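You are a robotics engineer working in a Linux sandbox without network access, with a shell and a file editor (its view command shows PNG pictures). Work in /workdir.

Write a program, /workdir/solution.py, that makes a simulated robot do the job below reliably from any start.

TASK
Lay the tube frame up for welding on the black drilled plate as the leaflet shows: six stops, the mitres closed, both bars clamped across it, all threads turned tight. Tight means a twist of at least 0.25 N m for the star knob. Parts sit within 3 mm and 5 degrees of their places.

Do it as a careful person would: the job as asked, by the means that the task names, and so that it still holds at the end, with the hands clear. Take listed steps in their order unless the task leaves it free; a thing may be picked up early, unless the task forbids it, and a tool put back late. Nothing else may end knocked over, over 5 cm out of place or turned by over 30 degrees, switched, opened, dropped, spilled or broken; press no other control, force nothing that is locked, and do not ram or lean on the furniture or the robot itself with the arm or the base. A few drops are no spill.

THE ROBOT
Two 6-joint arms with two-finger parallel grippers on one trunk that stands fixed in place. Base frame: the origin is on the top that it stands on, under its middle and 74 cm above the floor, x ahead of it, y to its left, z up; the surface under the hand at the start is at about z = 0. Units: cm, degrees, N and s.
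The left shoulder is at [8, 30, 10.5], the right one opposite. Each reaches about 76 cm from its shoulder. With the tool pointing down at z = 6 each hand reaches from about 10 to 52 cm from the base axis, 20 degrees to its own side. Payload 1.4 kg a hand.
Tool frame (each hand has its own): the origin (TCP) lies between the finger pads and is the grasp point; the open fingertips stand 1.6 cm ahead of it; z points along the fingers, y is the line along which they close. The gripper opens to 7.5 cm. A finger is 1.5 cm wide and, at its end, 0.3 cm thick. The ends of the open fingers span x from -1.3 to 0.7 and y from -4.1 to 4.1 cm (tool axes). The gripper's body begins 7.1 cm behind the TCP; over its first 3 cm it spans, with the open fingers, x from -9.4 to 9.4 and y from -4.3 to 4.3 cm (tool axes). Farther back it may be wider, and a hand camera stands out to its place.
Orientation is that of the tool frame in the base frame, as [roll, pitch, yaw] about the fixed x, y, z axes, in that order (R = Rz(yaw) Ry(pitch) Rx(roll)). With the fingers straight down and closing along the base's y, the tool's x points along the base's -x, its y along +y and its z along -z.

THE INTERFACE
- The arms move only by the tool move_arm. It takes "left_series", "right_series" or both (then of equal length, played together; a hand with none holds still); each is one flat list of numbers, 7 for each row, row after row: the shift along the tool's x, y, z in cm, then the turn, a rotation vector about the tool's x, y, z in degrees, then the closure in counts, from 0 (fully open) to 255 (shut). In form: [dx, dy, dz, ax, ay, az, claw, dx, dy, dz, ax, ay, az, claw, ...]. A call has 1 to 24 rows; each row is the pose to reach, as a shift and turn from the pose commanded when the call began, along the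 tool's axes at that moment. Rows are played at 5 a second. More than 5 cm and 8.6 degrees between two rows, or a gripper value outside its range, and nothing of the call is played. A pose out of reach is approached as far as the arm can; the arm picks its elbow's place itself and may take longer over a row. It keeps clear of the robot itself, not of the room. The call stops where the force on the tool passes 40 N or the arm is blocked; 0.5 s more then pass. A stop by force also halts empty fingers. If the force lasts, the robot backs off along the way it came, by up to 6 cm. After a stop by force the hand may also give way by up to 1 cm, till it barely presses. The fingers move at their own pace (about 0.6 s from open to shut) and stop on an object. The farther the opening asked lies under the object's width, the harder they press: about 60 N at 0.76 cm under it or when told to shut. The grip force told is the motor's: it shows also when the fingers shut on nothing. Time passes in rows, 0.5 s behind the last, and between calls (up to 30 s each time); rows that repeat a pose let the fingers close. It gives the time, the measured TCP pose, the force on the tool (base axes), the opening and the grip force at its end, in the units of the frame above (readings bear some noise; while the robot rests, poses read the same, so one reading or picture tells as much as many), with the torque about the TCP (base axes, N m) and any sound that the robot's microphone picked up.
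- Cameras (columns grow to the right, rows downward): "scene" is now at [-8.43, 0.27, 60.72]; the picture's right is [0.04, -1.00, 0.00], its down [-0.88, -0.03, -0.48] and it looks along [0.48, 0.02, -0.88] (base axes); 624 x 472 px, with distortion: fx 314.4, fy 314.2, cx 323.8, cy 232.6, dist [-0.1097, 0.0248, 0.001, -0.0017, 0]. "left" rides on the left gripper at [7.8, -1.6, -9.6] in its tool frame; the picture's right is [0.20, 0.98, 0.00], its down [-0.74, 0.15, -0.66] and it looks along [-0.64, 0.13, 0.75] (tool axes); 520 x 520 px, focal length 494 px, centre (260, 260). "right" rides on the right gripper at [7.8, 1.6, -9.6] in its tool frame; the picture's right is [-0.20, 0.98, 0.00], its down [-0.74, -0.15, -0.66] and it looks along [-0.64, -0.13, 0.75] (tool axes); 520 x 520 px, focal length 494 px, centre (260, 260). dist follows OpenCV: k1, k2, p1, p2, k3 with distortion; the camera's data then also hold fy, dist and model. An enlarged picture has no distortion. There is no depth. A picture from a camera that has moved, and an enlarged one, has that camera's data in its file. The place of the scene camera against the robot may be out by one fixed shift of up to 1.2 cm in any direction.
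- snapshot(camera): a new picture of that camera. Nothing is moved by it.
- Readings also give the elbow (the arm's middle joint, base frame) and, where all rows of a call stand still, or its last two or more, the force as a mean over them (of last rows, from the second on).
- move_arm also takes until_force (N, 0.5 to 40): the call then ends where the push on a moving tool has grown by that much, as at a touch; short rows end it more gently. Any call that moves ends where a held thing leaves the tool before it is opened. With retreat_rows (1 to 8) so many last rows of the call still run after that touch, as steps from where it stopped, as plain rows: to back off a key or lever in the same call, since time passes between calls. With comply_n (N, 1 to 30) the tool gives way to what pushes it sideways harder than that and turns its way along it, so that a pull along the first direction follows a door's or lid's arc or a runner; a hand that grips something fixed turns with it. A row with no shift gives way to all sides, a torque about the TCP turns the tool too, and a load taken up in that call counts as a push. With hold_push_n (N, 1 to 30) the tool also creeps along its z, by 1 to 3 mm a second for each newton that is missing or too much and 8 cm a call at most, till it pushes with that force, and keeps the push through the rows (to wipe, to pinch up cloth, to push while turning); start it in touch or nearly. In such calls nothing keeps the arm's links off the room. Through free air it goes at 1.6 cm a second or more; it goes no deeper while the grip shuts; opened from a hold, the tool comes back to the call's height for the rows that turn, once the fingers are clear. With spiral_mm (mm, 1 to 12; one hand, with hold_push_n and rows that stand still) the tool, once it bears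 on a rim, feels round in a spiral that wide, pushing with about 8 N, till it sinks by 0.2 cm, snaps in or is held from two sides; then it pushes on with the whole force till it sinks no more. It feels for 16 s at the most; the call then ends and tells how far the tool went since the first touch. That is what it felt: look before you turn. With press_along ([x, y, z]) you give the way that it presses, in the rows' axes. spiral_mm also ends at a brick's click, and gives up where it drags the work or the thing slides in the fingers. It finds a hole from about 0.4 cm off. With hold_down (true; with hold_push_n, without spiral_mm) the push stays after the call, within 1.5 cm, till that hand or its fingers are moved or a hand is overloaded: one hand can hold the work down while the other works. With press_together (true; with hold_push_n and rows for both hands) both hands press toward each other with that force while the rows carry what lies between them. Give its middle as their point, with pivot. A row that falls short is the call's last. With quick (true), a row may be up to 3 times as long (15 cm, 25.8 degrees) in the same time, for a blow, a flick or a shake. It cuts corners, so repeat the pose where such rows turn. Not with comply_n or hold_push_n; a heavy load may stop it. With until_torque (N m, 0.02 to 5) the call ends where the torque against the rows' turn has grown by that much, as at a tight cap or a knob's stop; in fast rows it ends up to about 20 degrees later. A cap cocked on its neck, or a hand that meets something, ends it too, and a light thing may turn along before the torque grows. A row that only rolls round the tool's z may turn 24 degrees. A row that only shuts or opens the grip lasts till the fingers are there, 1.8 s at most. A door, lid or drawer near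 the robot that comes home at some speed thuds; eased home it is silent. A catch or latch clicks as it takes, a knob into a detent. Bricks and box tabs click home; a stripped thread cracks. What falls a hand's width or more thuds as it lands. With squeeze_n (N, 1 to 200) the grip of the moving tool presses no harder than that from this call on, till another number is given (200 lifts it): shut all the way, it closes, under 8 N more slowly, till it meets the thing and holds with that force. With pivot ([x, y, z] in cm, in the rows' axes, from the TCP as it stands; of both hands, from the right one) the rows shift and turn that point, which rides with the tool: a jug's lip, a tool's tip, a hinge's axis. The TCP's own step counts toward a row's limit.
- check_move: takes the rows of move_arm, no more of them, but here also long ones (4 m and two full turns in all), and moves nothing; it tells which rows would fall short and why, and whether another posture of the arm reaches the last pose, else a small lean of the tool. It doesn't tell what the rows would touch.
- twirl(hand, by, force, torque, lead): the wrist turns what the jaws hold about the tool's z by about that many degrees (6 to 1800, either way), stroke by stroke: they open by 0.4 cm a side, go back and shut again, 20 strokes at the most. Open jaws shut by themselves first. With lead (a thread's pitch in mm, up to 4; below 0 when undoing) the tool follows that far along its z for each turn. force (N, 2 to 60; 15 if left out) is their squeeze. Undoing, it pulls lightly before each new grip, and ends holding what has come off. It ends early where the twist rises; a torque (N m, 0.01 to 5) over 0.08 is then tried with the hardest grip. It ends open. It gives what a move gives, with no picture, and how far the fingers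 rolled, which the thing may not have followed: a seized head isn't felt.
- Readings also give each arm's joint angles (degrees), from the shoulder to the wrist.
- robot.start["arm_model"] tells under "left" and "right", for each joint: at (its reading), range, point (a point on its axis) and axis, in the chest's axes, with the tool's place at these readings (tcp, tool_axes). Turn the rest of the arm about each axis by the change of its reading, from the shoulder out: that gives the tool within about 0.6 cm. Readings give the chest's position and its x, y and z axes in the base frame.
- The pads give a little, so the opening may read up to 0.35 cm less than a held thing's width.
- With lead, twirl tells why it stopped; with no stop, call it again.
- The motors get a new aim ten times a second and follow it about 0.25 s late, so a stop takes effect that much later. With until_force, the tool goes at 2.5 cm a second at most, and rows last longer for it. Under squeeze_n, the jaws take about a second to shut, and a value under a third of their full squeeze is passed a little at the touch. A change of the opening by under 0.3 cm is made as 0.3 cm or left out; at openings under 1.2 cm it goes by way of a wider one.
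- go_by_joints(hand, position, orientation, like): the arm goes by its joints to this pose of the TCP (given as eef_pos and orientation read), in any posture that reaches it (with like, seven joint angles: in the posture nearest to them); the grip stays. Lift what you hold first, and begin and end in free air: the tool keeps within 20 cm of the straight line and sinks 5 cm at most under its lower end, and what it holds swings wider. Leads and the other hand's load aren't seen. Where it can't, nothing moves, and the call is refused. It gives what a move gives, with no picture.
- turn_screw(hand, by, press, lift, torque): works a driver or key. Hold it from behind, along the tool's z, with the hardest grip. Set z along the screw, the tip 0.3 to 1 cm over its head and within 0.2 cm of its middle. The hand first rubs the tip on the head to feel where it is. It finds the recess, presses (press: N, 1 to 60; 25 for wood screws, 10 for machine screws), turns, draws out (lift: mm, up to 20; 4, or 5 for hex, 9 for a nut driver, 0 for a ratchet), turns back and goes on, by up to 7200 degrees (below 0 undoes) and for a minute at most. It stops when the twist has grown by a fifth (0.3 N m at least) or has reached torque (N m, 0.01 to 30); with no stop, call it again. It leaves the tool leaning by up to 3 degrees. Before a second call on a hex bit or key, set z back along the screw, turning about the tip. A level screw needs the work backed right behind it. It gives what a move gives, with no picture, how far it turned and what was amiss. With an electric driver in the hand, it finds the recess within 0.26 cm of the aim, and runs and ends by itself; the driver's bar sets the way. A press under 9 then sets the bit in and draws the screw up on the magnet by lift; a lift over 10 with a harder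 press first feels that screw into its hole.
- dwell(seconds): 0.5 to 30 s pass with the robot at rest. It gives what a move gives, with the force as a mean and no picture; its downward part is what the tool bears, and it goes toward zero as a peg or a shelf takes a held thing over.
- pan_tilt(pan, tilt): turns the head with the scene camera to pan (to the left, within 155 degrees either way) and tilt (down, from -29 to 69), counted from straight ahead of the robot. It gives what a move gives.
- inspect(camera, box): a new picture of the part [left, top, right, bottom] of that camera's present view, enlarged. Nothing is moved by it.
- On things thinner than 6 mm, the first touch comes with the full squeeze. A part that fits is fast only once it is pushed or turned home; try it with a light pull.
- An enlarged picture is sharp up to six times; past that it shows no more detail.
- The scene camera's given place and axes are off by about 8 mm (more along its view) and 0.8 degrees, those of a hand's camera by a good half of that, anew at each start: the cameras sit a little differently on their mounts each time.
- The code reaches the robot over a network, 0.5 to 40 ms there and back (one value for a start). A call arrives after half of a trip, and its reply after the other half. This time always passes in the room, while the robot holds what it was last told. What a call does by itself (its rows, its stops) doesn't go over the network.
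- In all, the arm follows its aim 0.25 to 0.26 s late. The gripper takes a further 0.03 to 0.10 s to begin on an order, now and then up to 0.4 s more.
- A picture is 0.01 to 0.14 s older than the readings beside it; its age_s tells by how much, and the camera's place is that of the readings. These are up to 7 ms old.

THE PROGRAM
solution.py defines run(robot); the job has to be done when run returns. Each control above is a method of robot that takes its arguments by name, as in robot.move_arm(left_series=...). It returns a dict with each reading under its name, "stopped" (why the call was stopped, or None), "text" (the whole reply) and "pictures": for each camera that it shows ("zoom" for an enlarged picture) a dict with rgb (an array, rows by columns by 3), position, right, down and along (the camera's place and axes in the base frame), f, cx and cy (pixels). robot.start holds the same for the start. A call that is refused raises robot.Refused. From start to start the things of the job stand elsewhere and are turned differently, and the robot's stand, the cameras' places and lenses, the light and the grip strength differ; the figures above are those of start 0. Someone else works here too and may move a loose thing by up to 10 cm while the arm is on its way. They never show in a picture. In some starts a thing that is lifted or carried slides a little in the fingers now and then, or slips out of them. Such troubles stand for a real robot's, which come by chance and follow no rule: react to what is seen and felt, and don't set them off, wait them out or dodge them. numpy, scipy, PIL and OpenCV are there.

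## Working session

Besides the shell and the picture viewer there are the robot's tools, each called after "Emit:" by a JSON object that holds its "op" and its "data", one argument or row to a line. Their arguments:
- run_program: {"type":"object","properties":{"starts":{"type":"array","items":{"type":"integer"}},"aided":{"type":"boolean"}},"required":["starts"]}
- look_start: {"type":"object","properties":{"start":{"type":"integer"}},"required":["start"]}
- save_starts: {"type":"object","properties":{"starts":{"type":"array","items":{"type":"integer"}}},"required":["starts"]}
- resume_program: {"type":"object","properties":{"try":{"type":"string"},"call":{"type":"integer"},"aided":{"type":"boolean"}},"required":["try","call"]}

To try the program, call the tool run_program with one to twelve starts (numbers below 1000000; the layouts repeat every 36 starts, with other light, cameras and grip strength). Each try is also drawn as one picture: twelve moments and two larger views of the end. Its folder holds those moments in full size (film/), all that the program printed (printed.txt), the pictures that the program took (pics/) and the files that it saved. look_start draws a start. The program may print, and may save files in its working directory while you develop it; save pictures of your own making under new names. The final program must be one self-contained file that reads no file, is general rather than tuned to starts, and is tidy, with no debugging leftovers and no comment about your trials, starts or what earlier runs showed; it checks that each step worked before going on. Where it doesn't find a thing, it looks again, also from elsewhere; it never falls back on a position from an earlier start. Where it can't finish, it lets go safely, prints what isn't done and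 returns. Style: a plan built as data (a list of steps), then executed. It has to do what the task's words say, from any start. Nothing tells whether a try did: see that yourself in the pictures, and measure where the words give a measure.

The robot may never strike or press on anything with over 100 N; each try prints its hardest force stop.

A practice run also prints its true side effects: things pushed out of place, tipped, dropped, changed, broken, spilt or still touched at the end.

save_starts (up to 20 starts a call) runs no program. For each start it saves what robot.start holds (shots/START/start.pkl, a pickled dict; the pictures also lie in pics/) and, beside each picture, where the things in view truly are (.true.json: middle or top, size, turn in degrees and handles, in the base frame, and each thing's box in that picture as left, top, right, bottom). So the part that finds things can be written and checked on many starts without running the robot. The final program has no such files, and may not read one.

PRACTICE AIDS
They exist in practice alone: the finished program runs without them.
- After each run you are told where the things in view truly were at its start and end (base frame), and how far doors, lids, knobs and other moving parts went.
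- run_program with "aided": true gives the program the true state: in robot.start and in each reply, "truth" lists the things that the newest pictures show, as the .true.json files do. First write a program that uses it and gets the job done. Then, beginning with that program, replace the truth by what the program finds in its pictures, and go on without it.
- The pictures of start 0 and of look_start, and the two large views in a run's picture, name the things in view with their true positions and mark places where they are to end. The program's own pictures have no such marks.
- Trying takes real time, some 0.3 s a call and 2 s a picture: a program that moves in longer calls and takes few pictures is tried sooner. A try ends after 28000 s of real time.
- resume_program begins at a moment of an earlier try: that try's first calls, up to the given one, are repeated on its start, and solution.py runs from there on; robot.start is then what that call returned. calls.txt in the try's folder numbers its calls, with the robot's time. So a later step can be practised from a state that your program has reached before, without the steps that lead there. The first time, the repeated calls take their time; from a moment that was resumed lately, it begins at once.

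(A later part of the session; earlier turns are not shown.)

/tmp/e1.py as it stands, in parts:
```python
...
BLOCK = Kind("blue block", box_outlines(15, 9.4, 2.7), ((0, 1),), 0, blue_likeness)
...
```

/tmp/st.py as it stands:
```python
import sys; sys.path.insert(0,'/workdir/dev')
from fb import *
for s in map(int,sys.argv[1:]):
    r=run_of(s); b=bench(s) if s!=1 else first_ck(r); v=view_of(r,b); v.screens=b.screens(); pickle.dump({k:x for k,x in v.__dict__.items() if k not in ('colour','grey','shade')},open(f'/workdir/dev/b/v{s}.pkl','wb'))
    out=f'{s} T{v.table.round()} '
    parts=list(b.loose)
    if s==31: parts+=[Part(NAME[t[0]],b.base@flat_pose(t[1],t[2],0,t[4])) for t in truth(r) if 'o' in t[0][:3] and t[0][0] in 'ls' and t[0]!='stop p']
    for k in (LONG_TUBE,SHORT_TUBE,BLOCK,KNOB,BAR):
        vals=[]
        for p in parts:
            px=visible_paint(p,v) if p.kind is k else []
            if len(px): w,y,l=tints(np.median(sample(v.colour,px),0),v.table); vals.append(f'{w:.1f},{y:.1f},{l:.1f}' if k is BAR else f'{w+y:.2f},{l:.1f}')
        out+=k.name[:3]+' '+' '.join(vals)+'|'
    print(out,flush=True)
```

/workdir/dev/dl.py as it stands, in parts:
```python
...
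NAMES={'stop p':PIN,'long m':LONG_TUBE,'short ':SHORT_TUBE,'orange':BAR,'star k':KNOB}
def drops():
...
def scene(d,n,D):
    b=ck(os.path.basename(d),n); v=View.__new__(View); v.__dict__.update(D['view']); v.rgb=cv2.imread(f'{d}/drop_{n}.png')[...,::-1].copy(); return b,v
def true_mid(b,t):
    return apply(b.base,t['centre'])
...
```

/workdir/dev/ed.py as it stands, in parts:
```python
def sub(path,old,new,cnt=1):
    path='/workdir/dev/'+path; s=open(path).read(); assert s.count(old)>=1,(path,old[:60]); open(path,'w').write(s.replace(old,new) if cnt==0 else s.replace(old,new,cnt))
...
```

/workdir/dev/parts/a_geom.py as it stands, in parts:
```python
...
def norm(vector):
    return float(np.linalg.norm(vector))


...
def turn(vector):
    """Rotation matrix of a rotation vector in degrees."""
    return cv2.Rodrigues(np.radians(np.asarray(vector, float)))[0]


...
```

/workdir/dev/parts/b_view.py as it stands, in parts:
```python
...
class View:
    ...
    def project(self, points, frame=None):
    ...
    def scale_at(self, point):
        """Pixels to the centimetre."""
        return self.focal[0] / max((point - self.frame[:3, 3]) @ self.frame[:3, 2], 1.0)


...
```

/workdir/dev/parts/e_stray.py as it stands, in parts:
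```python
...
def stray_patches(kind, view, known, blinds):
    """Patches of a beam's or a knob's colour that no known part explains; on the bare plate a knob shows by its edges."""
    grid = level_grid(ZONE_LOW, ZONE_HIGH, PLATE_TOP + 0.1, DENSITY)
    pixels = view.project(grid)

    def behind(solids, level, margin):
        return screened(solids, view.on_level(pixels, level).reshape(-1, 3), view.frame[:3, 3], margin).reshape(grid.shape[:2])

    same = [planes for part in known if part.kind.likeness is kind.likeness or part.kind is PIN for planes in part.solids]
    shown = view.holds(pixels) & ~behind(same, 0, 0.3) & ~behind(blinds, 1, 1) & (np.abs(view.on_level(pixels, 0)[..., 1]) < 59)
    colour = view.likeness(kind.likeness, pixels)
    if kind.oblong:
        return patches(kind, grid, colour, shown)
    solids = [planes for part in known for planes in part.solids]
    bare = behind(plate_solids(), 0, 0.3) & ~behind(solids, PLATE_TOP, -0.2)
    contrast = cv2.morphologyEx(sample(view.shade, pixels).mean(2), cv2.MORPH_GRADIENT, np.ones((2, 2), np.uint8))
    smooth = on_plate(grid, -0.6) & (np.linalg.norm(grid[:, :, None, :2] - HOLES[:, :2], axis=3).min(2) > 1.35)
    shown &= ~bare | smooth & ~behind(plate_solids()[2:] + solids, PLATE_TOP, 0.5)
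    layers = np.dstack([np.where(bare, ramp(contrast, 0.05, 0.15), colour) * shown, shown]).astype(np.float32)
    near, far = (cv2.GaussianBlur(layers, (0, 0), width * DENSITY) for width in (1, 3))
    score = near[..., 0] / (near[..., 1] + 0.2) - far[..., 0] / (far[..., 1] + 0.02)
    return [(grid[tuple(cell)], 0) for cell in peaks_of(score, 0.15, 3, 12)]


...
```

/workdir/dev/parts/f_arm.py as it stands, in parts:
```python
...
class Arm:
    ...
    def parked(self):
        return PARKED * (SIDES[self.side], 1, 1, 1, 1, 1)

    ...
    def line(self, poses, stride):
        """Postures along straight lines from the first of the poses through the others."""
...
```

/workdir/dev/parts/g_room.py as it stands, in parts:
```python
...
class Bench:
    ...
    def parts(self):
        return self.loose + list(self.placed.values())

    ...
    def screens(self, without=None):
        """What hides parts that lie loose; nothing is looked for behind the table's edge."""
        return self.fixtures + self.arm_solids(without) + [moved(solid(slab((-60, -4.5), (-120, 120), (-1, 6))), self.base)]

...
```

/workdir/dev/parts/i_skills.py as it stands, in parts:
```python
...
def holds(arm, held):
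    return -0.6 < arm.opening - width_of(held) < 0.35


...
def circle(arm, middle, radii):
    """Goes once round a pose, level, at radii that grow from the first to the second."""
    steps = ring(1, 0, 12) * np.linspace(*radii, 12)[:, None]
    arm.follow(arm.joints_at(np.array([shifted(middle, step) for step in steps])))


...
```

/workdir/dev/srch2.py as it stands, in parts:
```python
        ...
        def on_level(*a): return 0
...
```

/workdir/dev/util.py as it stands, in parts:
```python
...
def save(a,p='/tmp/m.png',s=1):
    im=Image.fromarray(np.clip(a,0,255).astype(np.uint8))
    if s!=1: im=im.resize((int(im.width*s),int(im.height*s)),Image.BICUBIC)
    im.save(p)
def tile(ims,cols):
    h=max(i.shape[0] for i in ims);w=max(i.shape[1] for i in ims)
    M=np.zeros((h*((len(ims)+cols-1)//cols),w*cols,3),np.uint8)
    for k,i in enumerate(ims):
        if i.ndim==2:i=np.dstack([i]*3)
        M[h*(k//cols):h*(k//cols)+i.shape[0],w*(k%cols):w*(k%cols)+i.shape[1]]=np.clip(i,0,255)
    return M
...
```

```bash
cd /workdir/dev; cat lib.py ck.py util.py ed.py | head -120; cat harness.py expA.py expD.py
```

```text
import glob
for _f in sorted(glob.glob('/workdir/dev/parts/*.py')):
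    exec(compile(open(_f).read(),_f,'exec'))
from util import *
from lib import *
import lib,sys
sys.modules.setdefault('__main__')
class _R:
    class Refused(Exception): pass
    n=0
def trace(*a): pass
def checkpoint(*a): pass
lib.trace=trace; lib.checkpoint=checkpoint
def ck(run,n=None):
    d=sorted(glob.glob(f'/workdir/runs/{run}*'))[-1] if not glob.glob(f'/workdir/runs/{run}') else f'/workdir/runs/{run}'
    ns=sorted(int(f.split('_')[-1][:-4]) for f in glob.glob(d+'/ck_*.pkl')); n=max(x for x in ns if n is None or x<=n)
    objs={k:v for k,v in vars(lib).items()}; objs['robot']=_R()
    class U(pickle.Unpickler):
        def persistent_load(s,k): return objs[k]
    return U(open(f'{d}/ck_{n}.pkl','rb')).load()
def bench(s):
    objs={k:v for k,v in vars(lib).items()}; objs['robot']=_R()
    class U(pickle.Unpickler):
        def persistent_load(s,k): return objs[k]
    return U(open(f'/workdir/dev/b/{s}.pkl','rb')).load()
def survey_view(run,b,first):
    from util import load
    d=f'/workdir/runs/{run}'; v=stitch(b.head.wide,[View(load(f'{d}/pics/{first+k:03d}_zoom.png')) for k in range(12)],3); v.frame=b.head.fix@v.told
    v.screens=b.screens()+[pl for p in b.parts() for pl in p.solids]; return v
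import numpy as np, json, cv2, pickle, glob
from PIL import Image
np.set_printoptions(precision=3,suppress=True,linewidth=170)
def load(p):
    p=p[:-4] if p.endswith('.png') else p
    d=json.load(open(p+'.json')); d={k:(np.array(v) if isinstance(v,list) else v) for k,v in d.items()}
    d['rgb']=np.array(Image.open(p+'.png').convert('RGB')); return d
def save(a,p='/tmp/m.png',s=1):
    im=Image.fromarray(np.clip(a,0,255).astype(np.uint8))
    if s!=1: im=im.resize((int(im.width*s),int(im.height*s)),Image.BICUBIC)
    im.save(p)
def tile(ims,cols):
    h=max(i.shape[0] for i in ims);w=max(i.shape[1] for i in ims)
    M=np.zeros((h*((len(ims)+cols-1)//cols),w*cols,3),np.uint8)
    for k,i in enumerate(ims):
        if i.ndim==2:i=np.dstack([i]*3)
        M[h*(k//cols):h*(k//cols)+i.shape[0],w*(k%cols):w*(k%cols)+i.shape[1]]=np.clip(i,0,255)
    return M
def gridview(v,frame,half,z,den=60,gamma=0.7):
    import lib
    g=lib.level_grid((-half[0],-half[1]),half,z,den); im=lib.sample(v.rgb.astype(np.float32),v.project(lib.apply(frame,g)))
    im=(255*(im/255)**gamma).astype(np.uint8).copy()
    for x in np.arange(-int(half[0]),half[0],0.5):
        for y in np.arange(-int(half[1]),half[1],0.5):
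            cv2.circle(im,(int((y+half[1])*den),int((x+half[0])*den)),2 if (x%1==0 and y%1==0) else 1,(0,255,0) if x==0 or y==0 else (0,0,255),-1)
    return im
def overlay(part,v,size=260,half=None,draw=True,g=0.8):
    import lib
    s=v.scale_at(part.middle); h=half or max(part.kind.size)*0.62+0.3; z=size/(2*h*s); c=v.project(part.middle)
    M=np.array([[z,0,size/2-z*c[0]],[0,z,size/2-z*c[1]]]); im=cv2.warpAffine(v.rgb,M,(size,size),flags=cv2.INTER_CUBIC); im=(255*(im/255)**g).astype(np.uint8)
    if draw:
        _,px,n,_=lib.visible_edges(part,v)
        for p in px*z+M[:,2]: cv2.circle(im,(int(p[0]*16),int(p[1]*16)),10,(0,255,0),-1,cv2.LINE_AA,4)
        cv2.putText(im,f'{part.support:.2f} {part.colour:.2f} {part.seen:.2f}',(3,14),0,0.45,(255,255,0),1)
    return im
def plot(series,w=520,h=260,title='',lines=True):
    im=np.full((h,w,3),255,np.uint8); xs=np.concatenate([np.asarray(s[0],float) for s in series]); ys=np.concatenate([np.asarray(s[1],float) for s in series])
    x0,x1,y0,y1=xs.min(),xs.max()+1e-9,ys.min(),ys.max()+1e-9
    f=lambda x,y:(int(10+(x-x0)/(x1-x0)*(w-20)),int(h-10-(y-y0)/(y1-y0)*(h-30)))
    cv2.line(im,f(x0,0),f(x1,0),(200,200,200)); cv2.line(im,f(0,y0),f(0,y1),(200,200,200))
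    for (x,y),c in zip(series,[(200,0,0),(0,0,220),(0,150,0),(0,0,0)]):
        P=[f(a,b) for a,b in zip(x,y)]
        for p in P: cv2.circle(im,p,2,c,-1)
        if lines:
            for p,q in zip(P,P[1:]): cv2.line(im,p,q,c,1,cv2.LINE_AA)
    cv2.putText(im,f'{title} x {x0:.2f}..{x1:.2f} y {y0:.2f}..{y1:.2f}',(5,14),0,0.45,(0,0,0),1); return im
def sub(path,old,new,cnt=1):
    path='/workdir/dev/'+path; s=open(path).read(); assert s.count(old)>=1,(path,old[:60]); open(path,'w').write(s.replace(old,new) if cnt==0 else s.replace(old,new,cnt))
def cut(path,a,b,new):
    path='/workdir/dev/'+path; s=open(path).read(); i=s.index(a); j=s.index(b,i) if b else len(s); open(path,'w').write(s[:i]+new+s[j:])

import pickle,time,os,io,sys
np.set_printoptions(precision=2,suppress=True,linewidth=170)
LIMIT=[2000]; CALLS=[0]; T0=time.time(); TIMES={}; LAGS=[]
class Proxy:
    def __init__(s,robot,n=0): s.robot=robot; s.n=n; s.start=robot.start; s.Refused=robot.Refused; s.truth=None
    def __getattr__(s,name):
        f=getattr(s.robot,name)
        def call(**kw):
            if s.n>LIMIT[0]: raise SystemExit('call limit')
            t=time.time(); r=f(**kw); s.n+=1; CALLS[0]=s.n; e=TIMES.setdefault(name,[0,0.,0]); e[0]+=1; e[1]+=time.time()-t; e[2]+=len(kw.get('left_series') or kw.get('right_series') or [])//7
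            if name not in ('snapshot','inspect'):
                odd=[l for l in r.get('text','').split('\n') if not l.startswith(('t:','left_','right_','chest','head','left joints','right joints','truth'))]
                if odd: trace('TEXT',name,str(odd)[:400])
            if r.get('truth'): s.truth=r['truth']
            return r
        return call
def _objs(robot):
    d={k:v for k,v in globals().items() if isinstance(v,(Kind,type)) and getattr(v,'__module__',None) in (Kind.__module__,)}; d['robot']=robot; return d
def checkpoint(b,name=''):
    objs={id(v):k for k,v in _objs(b.robot).items()}
    class P(pickle.Pickler):
        def persistent_id(s,o): return objs.get(id(o))
    P(open(f'ck_{b.robot.n}.pkl','wb')).dump(b)
    with open('cks.txt','a') as f: f.write(f'{b.robot.n} {name} {time.time()-T0:.0f}s cpu {time.process_time():.0f} {[(k[:4],v[0],round(v[1]),v[2]) for k,v in TIMES.items()]}\n')
    pickle.dump(LAGS,open('lags.pkl','wb'))
def restore(robot,path):
    CALLS[0]=int(path.split('_')[-1][:-4])
    robot=Proxy(robot,int(path.split('_')[-1][:-4])); objs=_objs(robot)
    class U(pickle.Unpickler):
        def persistent_load(s,k): return objs[k]
    return U(open(path,'rb')).load()
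def _overlay(part,v,size=300):
    s=v.scale_at(part.middle); h=min(max(part.kind.size)*0.62+0.8,v.width/2/s); z=size/(2*h*s); c=v.project(part.middle)
    if 2*h*s>=v.width-1: c=np.array([v.width,v.height])/2
    M=np.array([[z,0,size/2-z*c[0]],[0,z,size/2-z*c[1]]]); im=cv2.warpAffine(v.rgb,M,(size,size),flags=cv2.INTER_CUBIC); im=(255*(im/255)**0.8).astype(np.uint8)
    for p in visible_edges(part,v)[1]*z+M[:,2]: cv2.circle(im,(int(p[0]*16),int(p[1]*16)),10,(0,255,0),-1,cv2.LINE_AA,4)
    return im
_N=[0]
def trace(tag,*a):
    out=[];part=None
    for x in a:
        if isinstance(x,Part): part=x; out.append(f'{x.kind.name[:6]} m{x.merit:.2f} s{x.support:.2f} c{x.colour:.2f} v{x.seen:.2f}')
        elif isinstance(x,View):
            _N[0]+=1; os.makedirs('tr',exist_ok=True); im=_overlay(part,x); cv2.putText(im,f'{_N[0]} {tag}',(3,14),0,0.5,(255,255,0),1); cv2.imwrite(f'tr/{_N[0]:03d}.jpg',im[...,::-1]); out.append(f'#{_N[0]}')
        elif isinstance(x,(float,np.floating)): out.append(f'{x:.2f}')
        else: out.append(str(x))
    with open('trace.txt','a') as f: f.write(' '.join([f'[{CALLS[0]}]',tag]+out)+'\n')

_play=Arm.play
def _logged(s,orders,*a,**k):
    q0=s.q; r=_play(s,orders,*a,**k); LAGS.append(dict(side=s.side,orders=np.array(orders),q0=q0,q=s.q,way=s.way.copy(),load=s.load,trim=s.trim.copy(),by=[sys._getframe(k).f_code.co_name for k in (2,3)])); return r
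Arm.play=_logged

def guarded(f,*a):
    try: return f(*a)
    finally: pickle.dump(LAGS,open('lags.pkl','wb')); print(f'{time.time()-T0:.0f}s cpu {time.process_time():.0f}',[(k[:4],v[0],round(v[1]),v[2]) for k,v in TIMES.items()])
def _vget(s): return {k:v for k,v in s.__dict__.items() if k not in ('colour','grey','shade')}
View.__getstate__=_vget
_stock=Bench.take_stock
def _stock2(s,view):
    _stock(s,view); t=getattr(s.robot,'truth',None); _N[0]+=1; os.makedirs('tr',exist_ok=True); im=view.rgb.copy()
    for p in s.parts():
        for x in visible_edges(p,view)[1]: cv2.circle(im,(int(x[0]),int(x[1])),1,(0,255,0) if p in s.loose else (0,255,255),-1)
    cv2.imwrite(f'tr/pano{_N[0]:03d}.jpg',im[...,::-1]); trace('pano',_N[0])
    if t: trace('truth',[(x['name'][:6],*x['centre'],x['yaw'],x.get('tilt')) for x in t if 'leaf' not in x['name']])
Bench.take_stock=_stock2

MOST_SETBACKS=12
LIMIT[0]=2600
def _judge(robot,b):
    t=robot.snapshot(camera='scene').get('truth')
    if not t: return
    trace('endtruth',[(x['name'][:6],*x['centre'],x['yaw'],x.get('tilt')) for x in t if 'leaf' not in x['name']])
    names={'stop p':PIN,'long m':LONG_TUBE,'short ':SHORT_TUBE,'orange':BAR,'star k':KNOB}
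    T=[(names[x['name'][:6]],np.array(x['centre']),x['yaw'],x.get('tilt') or 0) for x in t if x['name'][:6] in names]
    A,B=[],[]
    for k,c,_,_ in T:
        p=apply(b.base,c)
        for S in SLOTS[k]*(k is PIN):
            if norm((p-S[:3,3])[:2])<1.7: A.append(c[:2]); B.append(S[:2,3])
    if len(A)<3: return
    A,B=np.array(A),np.array(B); a,bb=A-A.mean(0),B-B.mean(0)
    ang=math.atan2((a[:,0]*bb[:,1]-a[:,1]*bb[:,0]).sum(),(a*bb).sum()); R=hinge(2,math.degrees(ang))[:2,:2]
    out=[]
    for k in list(KIT)[1:]:
        for S in SLOTS[k]:
            c=min([x for x in T if x[0] is k],key=lambda x:norm(R@(x[1][:2]-A.mean(0))+B.mean(0)-S[:2,3]),default=None)
            if c is None: out.append(k.name[:2]+' none'); continue
            d=(R@(c[1][:2]-A.mean(0))+B.mean(0)-S[:2,3])@S[:2,:2]; yaw=(c[2]+math.degrees(ang)+45)%90-45
            out.append(f'{k.name[:2]} {d[0]:.2f},{d[1]:.2f} z{c[1][2]}'+(f' y{yaw:.1f}' if k.oblong else '')+(f' t{c[3]}' if c[3] else '')+('!!' if norm(d)>0.27 else ''))
    print('TRUE pins',len(A),'|',' | '.join(out)); trace('TRUE',' | '.join(out))
def _run(robot):
    bench=Bench(robot)
    undone=execute(bench)
    stand_down(bench)
    for step in undone: print(f"Not done: {step.aim}.")
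    checkpoint(bench,'end'); _judge(robot,bench)
def run(robot): guarded(_run,Proxy(robot))

LIMIT[0]=900; MOST_SETBACKS=5
def _rec(robot,b,tag,view,kind,hand=None,held=None):
    t=robot.snapshot(camera='scene').get('truth')
    n=robot.n; checkpoint(b,tag)
    cv2.imwrite(f'drop_{n}.png',view.rgb[...,::-1]); v={k:x for k,x in view.__getstate__().items() if k not in ('rgb','table')}
    hd=None
    if hand is not None: hd=dict(hand.__getstate__())
    pickle.dump(dict(view=v,truth=t,kind=kind.name,hand=hd,held=held),open(f'drop_{n}.pkl','wb'))
def _drop(robot,b,kind,rng,done):
    mine=[p for p in b.loose if p.kind is kind and any(alike(p,o) for o in done['orig'])]
    if not mine: return
    others=[p for p in b.loose if p.kind is kind and p not in mine]
    keep=b.loose; b.loose=[p for p in keep if p not in others]; b.fixtures[0:0]=[pl for p in others for pl in p.solids]; nf=sum(len(p.solids) for p in others)
    carry=plan_carry(b,kind); del b.fixtures[:nf]; b.loose=keep
    if not carry: return
    done['orig']=[o for o in done['orig'] if not alike(o,carry.part)]
    grip(b,carry); arm=carry.arm; rise(arm,6.0)
    rel=carry.release if carry.number is not None or rng.random()<0.3 else None
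    goal=arm.joints_near(np.array([shifted(carry.release,6*Z)]))[0]
    solids=b.solids()+b.arm_solids(arm)+[TABLE,CLUTTER,WALL,*NEXT_TABLES]
    way=arm.find_way(goal,solids,2.0,60) or arm.find_way(goal,solids,1.0,150)
    pts=np.vstack([np.linspace(p,q,20) for p,q in zip([arm.q]+way,way)]); L=np.r_[0,np.cumsum(np.linalg.norm(np.diff(forward(arm.side,pts)[:,:3,3],axis=0),axis=1))]
    k=min(np.searchsorted(L,L[-1]*rng.uniform(0.15,1.1)),len(pts)-1)
    for q in way[:k//20]+[pts[k]]: arm.swing(q)
    held=arm.tool@arm.held.frame; w=width_of(arm.held); arm.held=b.carry=None
    k2=min(np.searchsorted(L,L[k]+9),len(pts)-1,k//20*20+19)
    if k2>k and rng.random()<0.7: arm.claw=round(255*(1-(w+0.6)/7.5)); arm.swing(pts[k2])
    else: arm.set_fingers(w+0.5)
    robot.dwell(seconds=2); arm.set_fingers(7.0)
    hand=arm.look(b.solids())
    try: rise(arm,3.0)
    except Setback: pass
    b.use(None); view=b.head.panorama(); b.head.register(view,FINE_DOUBT); _rec(robot,b,'drop',view,kind,hand,held); b.take_stock(view)
def _run(robot):
    s=int(sum(abs(x) for x in robot.start['left_joint angles']+robot.start['left_eef_pos']+robot.start['right_eef_pos'])*1000); rng=np.random.default_rng(s)
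    b=Bench(robot); full=list(PLAN); stage=int(rng.choice([4,5,5,7,7,9]))
    print('stage',stage); PLAN[stage:]=[]; execute(b,0)
    b.use(None); view=b.head.panorama(); b.head.register(view,FINE_DOUBT); _rec(robot,b,'before',view,PIN); b.take_stock(view)
    done=dict(orig=list(b.loose))
    for kind in {4:[KNOB,KNOB,PIN,PIN,PIN,PIN,BAR,SHORT_TUBE,LONG_TUBE,BAR,PIN,PIN],5:[LONG_TUBE,KNOB,KNOB,LONG_TUBE,BAR,SHORT_TUBE,BAR,SHORT_TUBE],7:[SHORT_TUBE,KNOB,KNOB,BAR,SHORT_TUBE,BAR],9:[BAR,KNOB,KNOB,BAR]}[stage]:
        try: _drop(robot,b,kind,rng,done)
        except (Setback,robot.Refused) as e:
            print('trouble',kind.name,str(e)[:60]); free_hands(b)
            if b.carry: stand_down(b)
def run(robot): guarded(_run,Proxy(robot))
```

```bash
cd /workdir/dev; cat > sp.py <<'EOF'
from dl import *
sel=sys.argv[1]; ims=[]
for k,(d,n,t,D) in enumerate([x for x in drops() if sel in x[3]['kind'] or sel in f'{x[0][-3:]}/{x[1]}']):
    b,v=scene(d,n,D); kind=NAMES[t['name'][:6]]; m=true_mid(b,t)
    for a in b.arms.values(): a.q=a.parked.copy()
    T=[(NAMES[x['name'][:6]],true_mid(b,x)) for x in D['truth'] if x['name'][:6] in NAMES and x is not t]
    b.loose=[p for p in b.loose if p.kind is BLOCK or any(k_ is p.kind and norm(c-p.middle)<1.5 for k_,c in T)]
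    v.screens=b.screens()+[pl for p in b.parts() for pl in p.solids]
    P=stray_patches(kind,v,b.parts(),b.screens()[4:])
    dist=[round(float(norm(v.project(p)-v.project(m))/v.scale_at(m)),1) for p,y in P]
    print(d[-3:],n,kind.name[:5],t['tilt'],m.round(0),'rank',int(np.argmin(dist)),min(dist),len(P),flush=True)
    if min(dist)>3 or np.argmin(dist)>7:
        im=v.rgb.copy()
        for i,(p,y) in enumerate(P):
            a,c=v.project(p+turn(Z*y)[:,0]*kind.size[0]/2),v.project(p-turn(Z*y)[:,0]*kind.size[0]/2)
            cv2.line(im,tuple(a.astype(int)),tuple(c.astype(int)),(255,0,255) if i<8 else (0,0,255),3)
        cv2.circle(im,tuple(v.project(m).astype(int)),14,(0,255,0),4)
        ims.append(cv2.resize(im[300:1400,200:-200],None,fx=0.36,fy=0.36,interpolation=cv2.INTER_AREA))
save(tile(ims[:6],2))
EOF
OMP_NUM_THREADS=1 timeout 500 python3 sp.py tube
```

```text
162 297 long  90 [ 8. 13.  6.] rank 0 28.3 16
170 264 long  90 [-3.  3.  6.] rank 9 1.1 16
170 366 long  167 [ 8. 24.  4.] rank 9 2.1 16
170 433 short 3 [  2. -11.   9.] rank 6 0.5 16
170 500 short 0 [ 7. 41.  1.] rank 9 0.9 16
173 358 short 90 [ 5. 28.  1.] rank 0 0.4 16
173 492 short 0 [ 5. 39.  1.] rank 12 0.2 16
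174 370 long  0 [5. 9. 6.] rank 4 28.3 16
174 437 short 0 [-24.  46.   1.] rank 3 0.6 16
174 502 short 0 [-1. 40.  1.] rank 15 0.5 16
176 396 short 12 [ -1. -11.   7.] rank 5 1.2 16
176 530 short 0 [ 0. 36.  1.] rank 7 1.1 16
177 293 long  0 [-3.  1.  6.] rank 6 10.4 16
177 377 long  180 [ 6. 37.  1.] rank 0 0.5 16
177 476 short 0 [11. 27.  1.] rank 10 0.9 16
179 393 short 0 [ 8. 36.  1.] rank 0 1.4 16
179 526 short 0 [12. 31.  1.] rank 7 0.8 16
```

View /tmp/m.png

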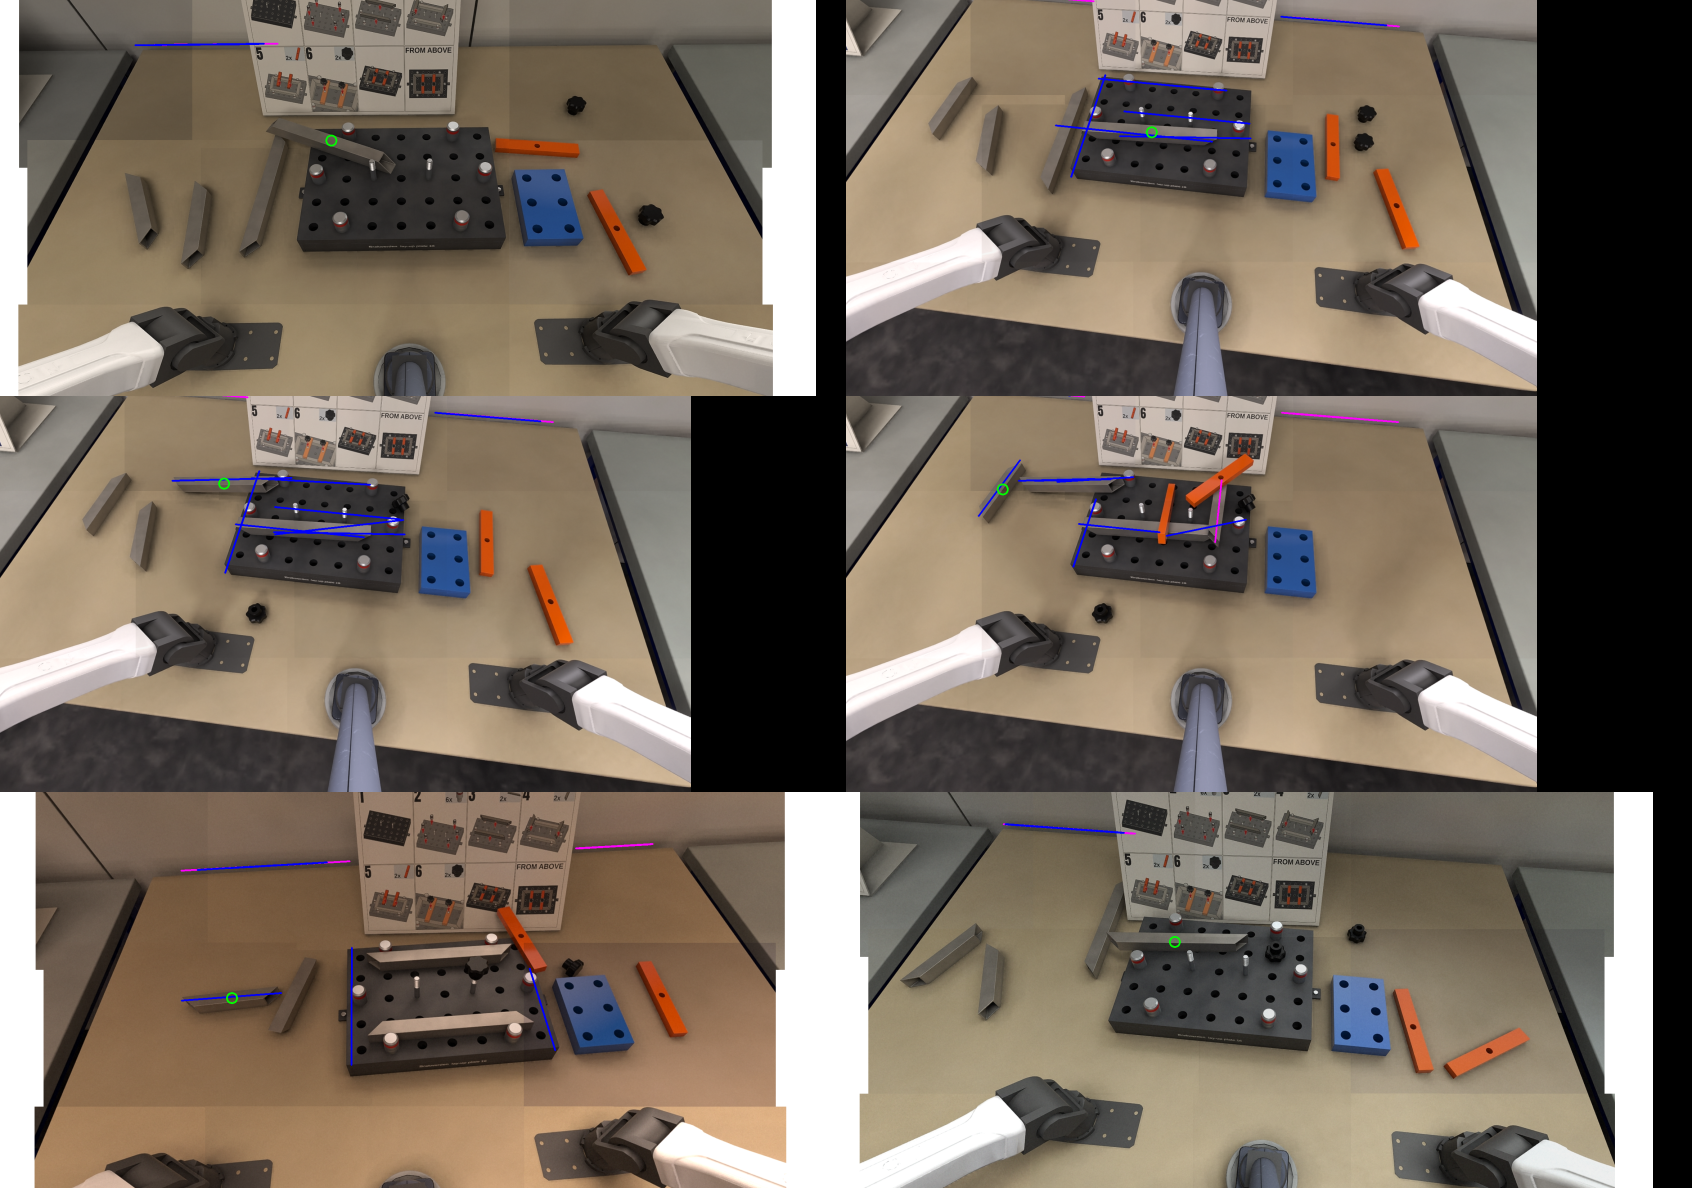

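```bash
cd /workdir/dev; python3 - <<'EOF'
from ed import *
sub('parts/e_stray.py',"""    shown = view.holds(pixels) & ~behind(same, 0, 0.3) & ~behind(blinds, 1, 1) & (np.abs(view.on_level(pixels, 0)[..., 1]) < 59)
""","""    shown = view.holds(pixels) & ~behind(same, 0, 0.3) & ~behind(blinds, 1, 1)
    shown &= (np.abs(view.on_level(pixels, 0)[..., :2] + (3, 0)) < (37, 59)).all(-1)
""")
EOF
export OMP_NUM_THREADS=1; (timeout 550 python3 st.py tube 0 > /tmp/s0.txt 2>&1 &  timeout 550 python3 st.py tube 1 > /tmp/s1.txt 2>&1; wait); cat /tmp/s0.txt /tmp/s1.txt; python3 -c "
import cv2,numpy as np
a,b=cv2.imread('/tmp/m.png'),cv2.imread('/tmp/m1.png'); cv2.imwrite('/tmp/m.png',np.vstack([a,b]))"
```

```text
162 297 long  t 90 z 5.8 0+13s | m0.63 s0.74 c0.96 t89 err [-1.2  1.3  1.1] | flat m0.57 s0.76 c0.89 t0 err [-0.7  0.4 -0. ] | else [0.41, 0.24]
170 366 long  t 167 z 4.2 0+11s | m0.84 s0.93 c0.91 t14 err [-0.7  0.1  0.5] | flat m0.52 s0.73 c0.94 t0 err [ 2.5  0.3 -2.9] | else [0.92, 0.33]
170 500 short t 0 z 1.3 0+15s | m0.97 s0.97 c0.86 t1 err [-0.5  0.3 -0.1] | flat m0.96 s0.96 c0.85 t0 err [-0.5  0.3 -0.1] | else [0.74, 0.54]
173 492 short t 0 z 1.3 0+19s | m0.91 s0.96 c0.88 t2 err [-0.5  0.  -0.2] | flat m0.90 s0.96 c0.88 t0 err [-0.6 -0.1 -0.1] | else [0.5, 0.47]
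174 437 short t 0 z 1.3 0+18s | m0.37 s0.64 c0.96 t5 err [-2.  -2.9  0.4] | flat m0.72 s0.89 c0.85 t0 err [-0.1 -0.6 -0. ] | else [0.54, 0.48]
176 396 short t 12 z 7.3 0+26s | m0.87 s0.94 c0.93 t10 err [ 0.7 -0.9  0. ] | flat m0.70 s0.91 c0.89 t0 err [ 2.2 -1.3 -1.5] | else [0.53, 0.28]
177 293 long  t 0 z 5.8 0+14s | | flat m0.92 s0.99 c0.98 t0 err [-1.   0.1 -0.1] | else [0.4, 0.35]
177 476 short t 0 z 1.3 0+25s | m0.92 s1.00 c0.89 t1 err [-1.3  0.   0.2] | flat m0.89 s1.00 c0.89 t0 err [-1.1  0.1 -0.1] | else [0.74, 0.71]
179 526 short t 0 z 1.3 0+27s | m0.94 s0.95 c0.85 t0 err [-0.8 -0.5 -0.2] | flat m0.94 s0.95 c0.85 t0 err [-0.9 -0.6 -0.1] | else [0.55, 0.43]
170 264 long  t 90 z 5.8 0+12s | m0.92 s0.98 c0.99 t92 err [-0.5  0.3  0.2] | flat | else [0.45, 0.32]
170 433 short t 3 z 8.6 0+14s | m0.78 s0.82 c0.90 t90 err [ 1.   0.2 -1.5] | flat | else [0.74, 0.52]
173 358 short t 90 z 1.3 0+23s | m0.82 s0.94 c0.99 t89 err [-0.7 -0.1  0.1] | flat m0.47 s0.74 c0.95 t0 err [-0.5 -0.1 -0.1] | else [0.76, 0.51]
174 370 long  t 0 z 5.8 0+16s | m0.93 s0.99 c0.96 t1 err [-0.  -0.4 -0. ] | flat m0.92 s0.97 c0.96 t0 err [ 0.  -0.4 -0.1] | else [0.47, 0.37]
174 502 short t 0 z 1.3 0+23s | m0.94 s0.94 c0.85 t2 err [-0.1 -0.4 -0.2] | flat m0.89 s0.94 c0.85 t0 err [-0.1 -0.5 -0.1] | else [0.6, 0.51]
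176 530 short t 0 z 1.3 0+25s | m0.96 s0.96 c0.86 t3 err [ 0.8 -1.   0.2] | flat m0.92 s0.94 c0.86 t0 err [ 0.9 -0.9 -0.1] | else [0.85, 0.59]
177 377 long  t 180 z 1.3 0+14s | m0.97 s0.99 c0.91 t1 err [-1.   0.2 -0.1] | flat m0.91 s0.98 c0.91 t0 err [-1.   0.1 -0.1] | else [0.41, 0.26]
179 393 short t 0 z 1.3 0+21s | m0.95 s0.98 c0.86 t1 err [-0.9 -0.5 -0.1] | flat m0.95 s0.98 c0.86 t0 err [-0.9 -0.5 -0.1] | else [0.77, 0.55]
```

View /tmp/m.png

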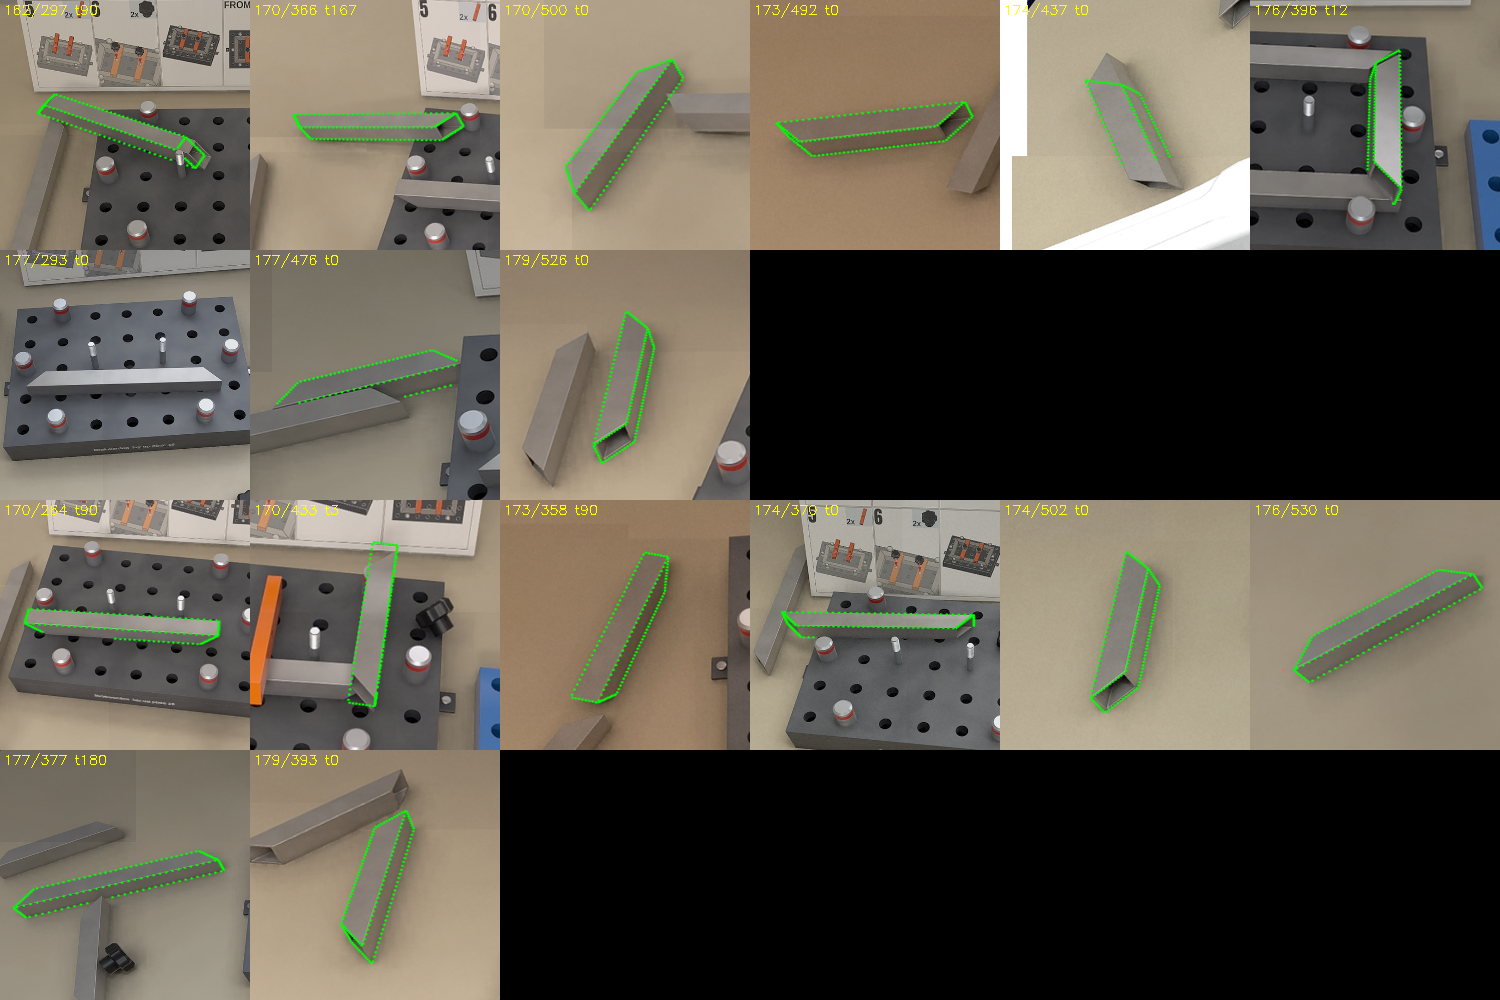

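```bash
cd /workdir/runs/048_start169; grep -n -E "carry|grip|load|down|SETBACK|enter" trace.txt | cut -c1-170 | sed -n '/SETBACK/{x;p;x};h' | head -5; echo; grep -E "carry|grip|load|down|SETBACK|enter" trace.txt | cut -c1-150 | tail -42 | head -24; cut -c1-40 cks.txt | tail -7
```

```text
120:[240] carry stop pin left None 40.07 [-20.84  -2.6    0.2 ] [-5.  15.   2.3] [-82.  59.  34.  48.   4.  54.] [-63.  36.  66.  50.  -6.  -9.] 6.40
142:[282] carry stop pin right None 39.62 [-20.8  -2.5   0. ] [ -5.  -10.    2.3] [-24. -23. 141.  73.   2. -11.] [ -3.  -8. 124.  62. -12.  94.] 5.20
177:[339] down [ 0.14 -0.27  0.51] [-0.3, 0.2, 6.9]
212:[374] down [0.02 0.27 0.58] [1.3, -3.5, 2.2]
229:[394] down [-0.04 -0.4   0.96] [-1.5, 1.7, 6.0]

[210] enter [ 0.01 -0.13  1.25] [1.5, 0.8, 9.7]
[218] load stop p m0.86 s0.93 c0.97 v0.70 #32 [ 0.02  0.01 -0.02  2.94 -1.31  0.06]
[220] load stop p m0.83 s0.89 c0.97 v0.71 #33 [-0.05 -0.02  0.05 -1.03  0.56 -0.05]
[221] enter [-0.08 -0.01 -0.  ] [0.4, -0.2, 0.4]
[222] down [-0.05 -0.01  0.11] [0.3, 0.6, 4.1]
[226] carry stop pin right 2 26.97 [-20.8   -2.51   0.  ] [ 10.  -10.    2.3] [-10. -18. 139.  74.  -6. -24.] [-25.  23.  89.  65.  11. -94.] 5.80
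[230] carry stop pin left None 37.99 [-20.83  -2.55   0.08] [-5.  15.   2.3] [-79.  57.  42.  51.  -6. 106.] [ -72.   44.   55.   73.   11. -107.] 6.4
[240] carry stop pin left None 40.07 [-20.84  -2.6    0.2 ] [-5.  15.   2.3] [-82.  59.  34.  48.   4.  54.] [-63.  36.  66.  50.  -6.  -9.] 6.40
[257] SETBACK the fingers do not get round the stop pin
[282] carry stop pin right None 39.62 [-20.8  -2.5   0. ] [ -5.  -10.    2.3] [-24. -23. 141.  73.   2. -11.] [ -3.  -8. 124.  62. -12.  94.] 5.20
[286] SETBACK a stop pin is not where it was
[309] carry stop pin right None 41.11 [-20.8   -2.51   0.  ] [ -0.  -10.    2.3] [-21. -10. 137.  76.  12.  41.] [ -2.   3. 114.  61. -12.  94.] 5.30
[314] carry stop pin right None 42.48 [-20.89  -2.5    0.14] [-5.  -5.   2.3] [ 11. -13. 138.  76. -15. -31.] [ 10. -12. 128.  62. -12.  97.] 5.30
[323] grip 2.46 51.20
[328] load stop p m0.55 s0.59 c0.95 v0.73 #57 [ 0.19  0.02 -0.06 -0.51 -2.24 -0.12]
[330] load stop p m0.55 s0.59 c0.95 v0.73 #58 [ 0.02  0.02 -0.   -0.13 -0.14 -0.01]
[331] enter [ 0.02 -0.34  1.53] [-1.3, 2.5, 13.0]
[335] down [ 0.26 -0.38  1.25] [-3.0, 2.0, 12.6]
[337] down [ 0.13 -0.4   0.83] [-1.5, 3.6, 8.3]
[339] down [ 0.14 -0.27  0.51] [-0.3, 0.2, 6.9]
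[340] SETBACK the stop pin sticks on its way down
[343] carry stop pin right 2 8.04 [-20.84  -2.58   0.07] [ 10.  -10.    2.3] [ 11. -13. 138.  76. -16. -31.] [-25.  23.  89.  65.  12. -94.] 5.30
[346] load stop p m0.52 s0.55 c0.95 v0.73 #59 [-0.18 -0.04  0.27  0.53  0.07  0.13]
[348] load stop p m0.56 s0.60 c0.95 v0.72 #60 [-0.22 -0.06  0.33 -0.08 -0.11 -0.03]
186 stop pin 796s cpu 104 [('insp', 24, 
226 stop pin 949s cpu 116 [('insp', 24, 
282 recovered, step 4 1149s cpu 153 [('i
309 recovered, step 4 1259s cpu 175 [('i
343 recovered, step 4 1397s cpu 190 [('i
378 recovered, step 4 1530s cpu 195 [('i
413 before 1668s cpu 202 [('insp', 70, 1
```

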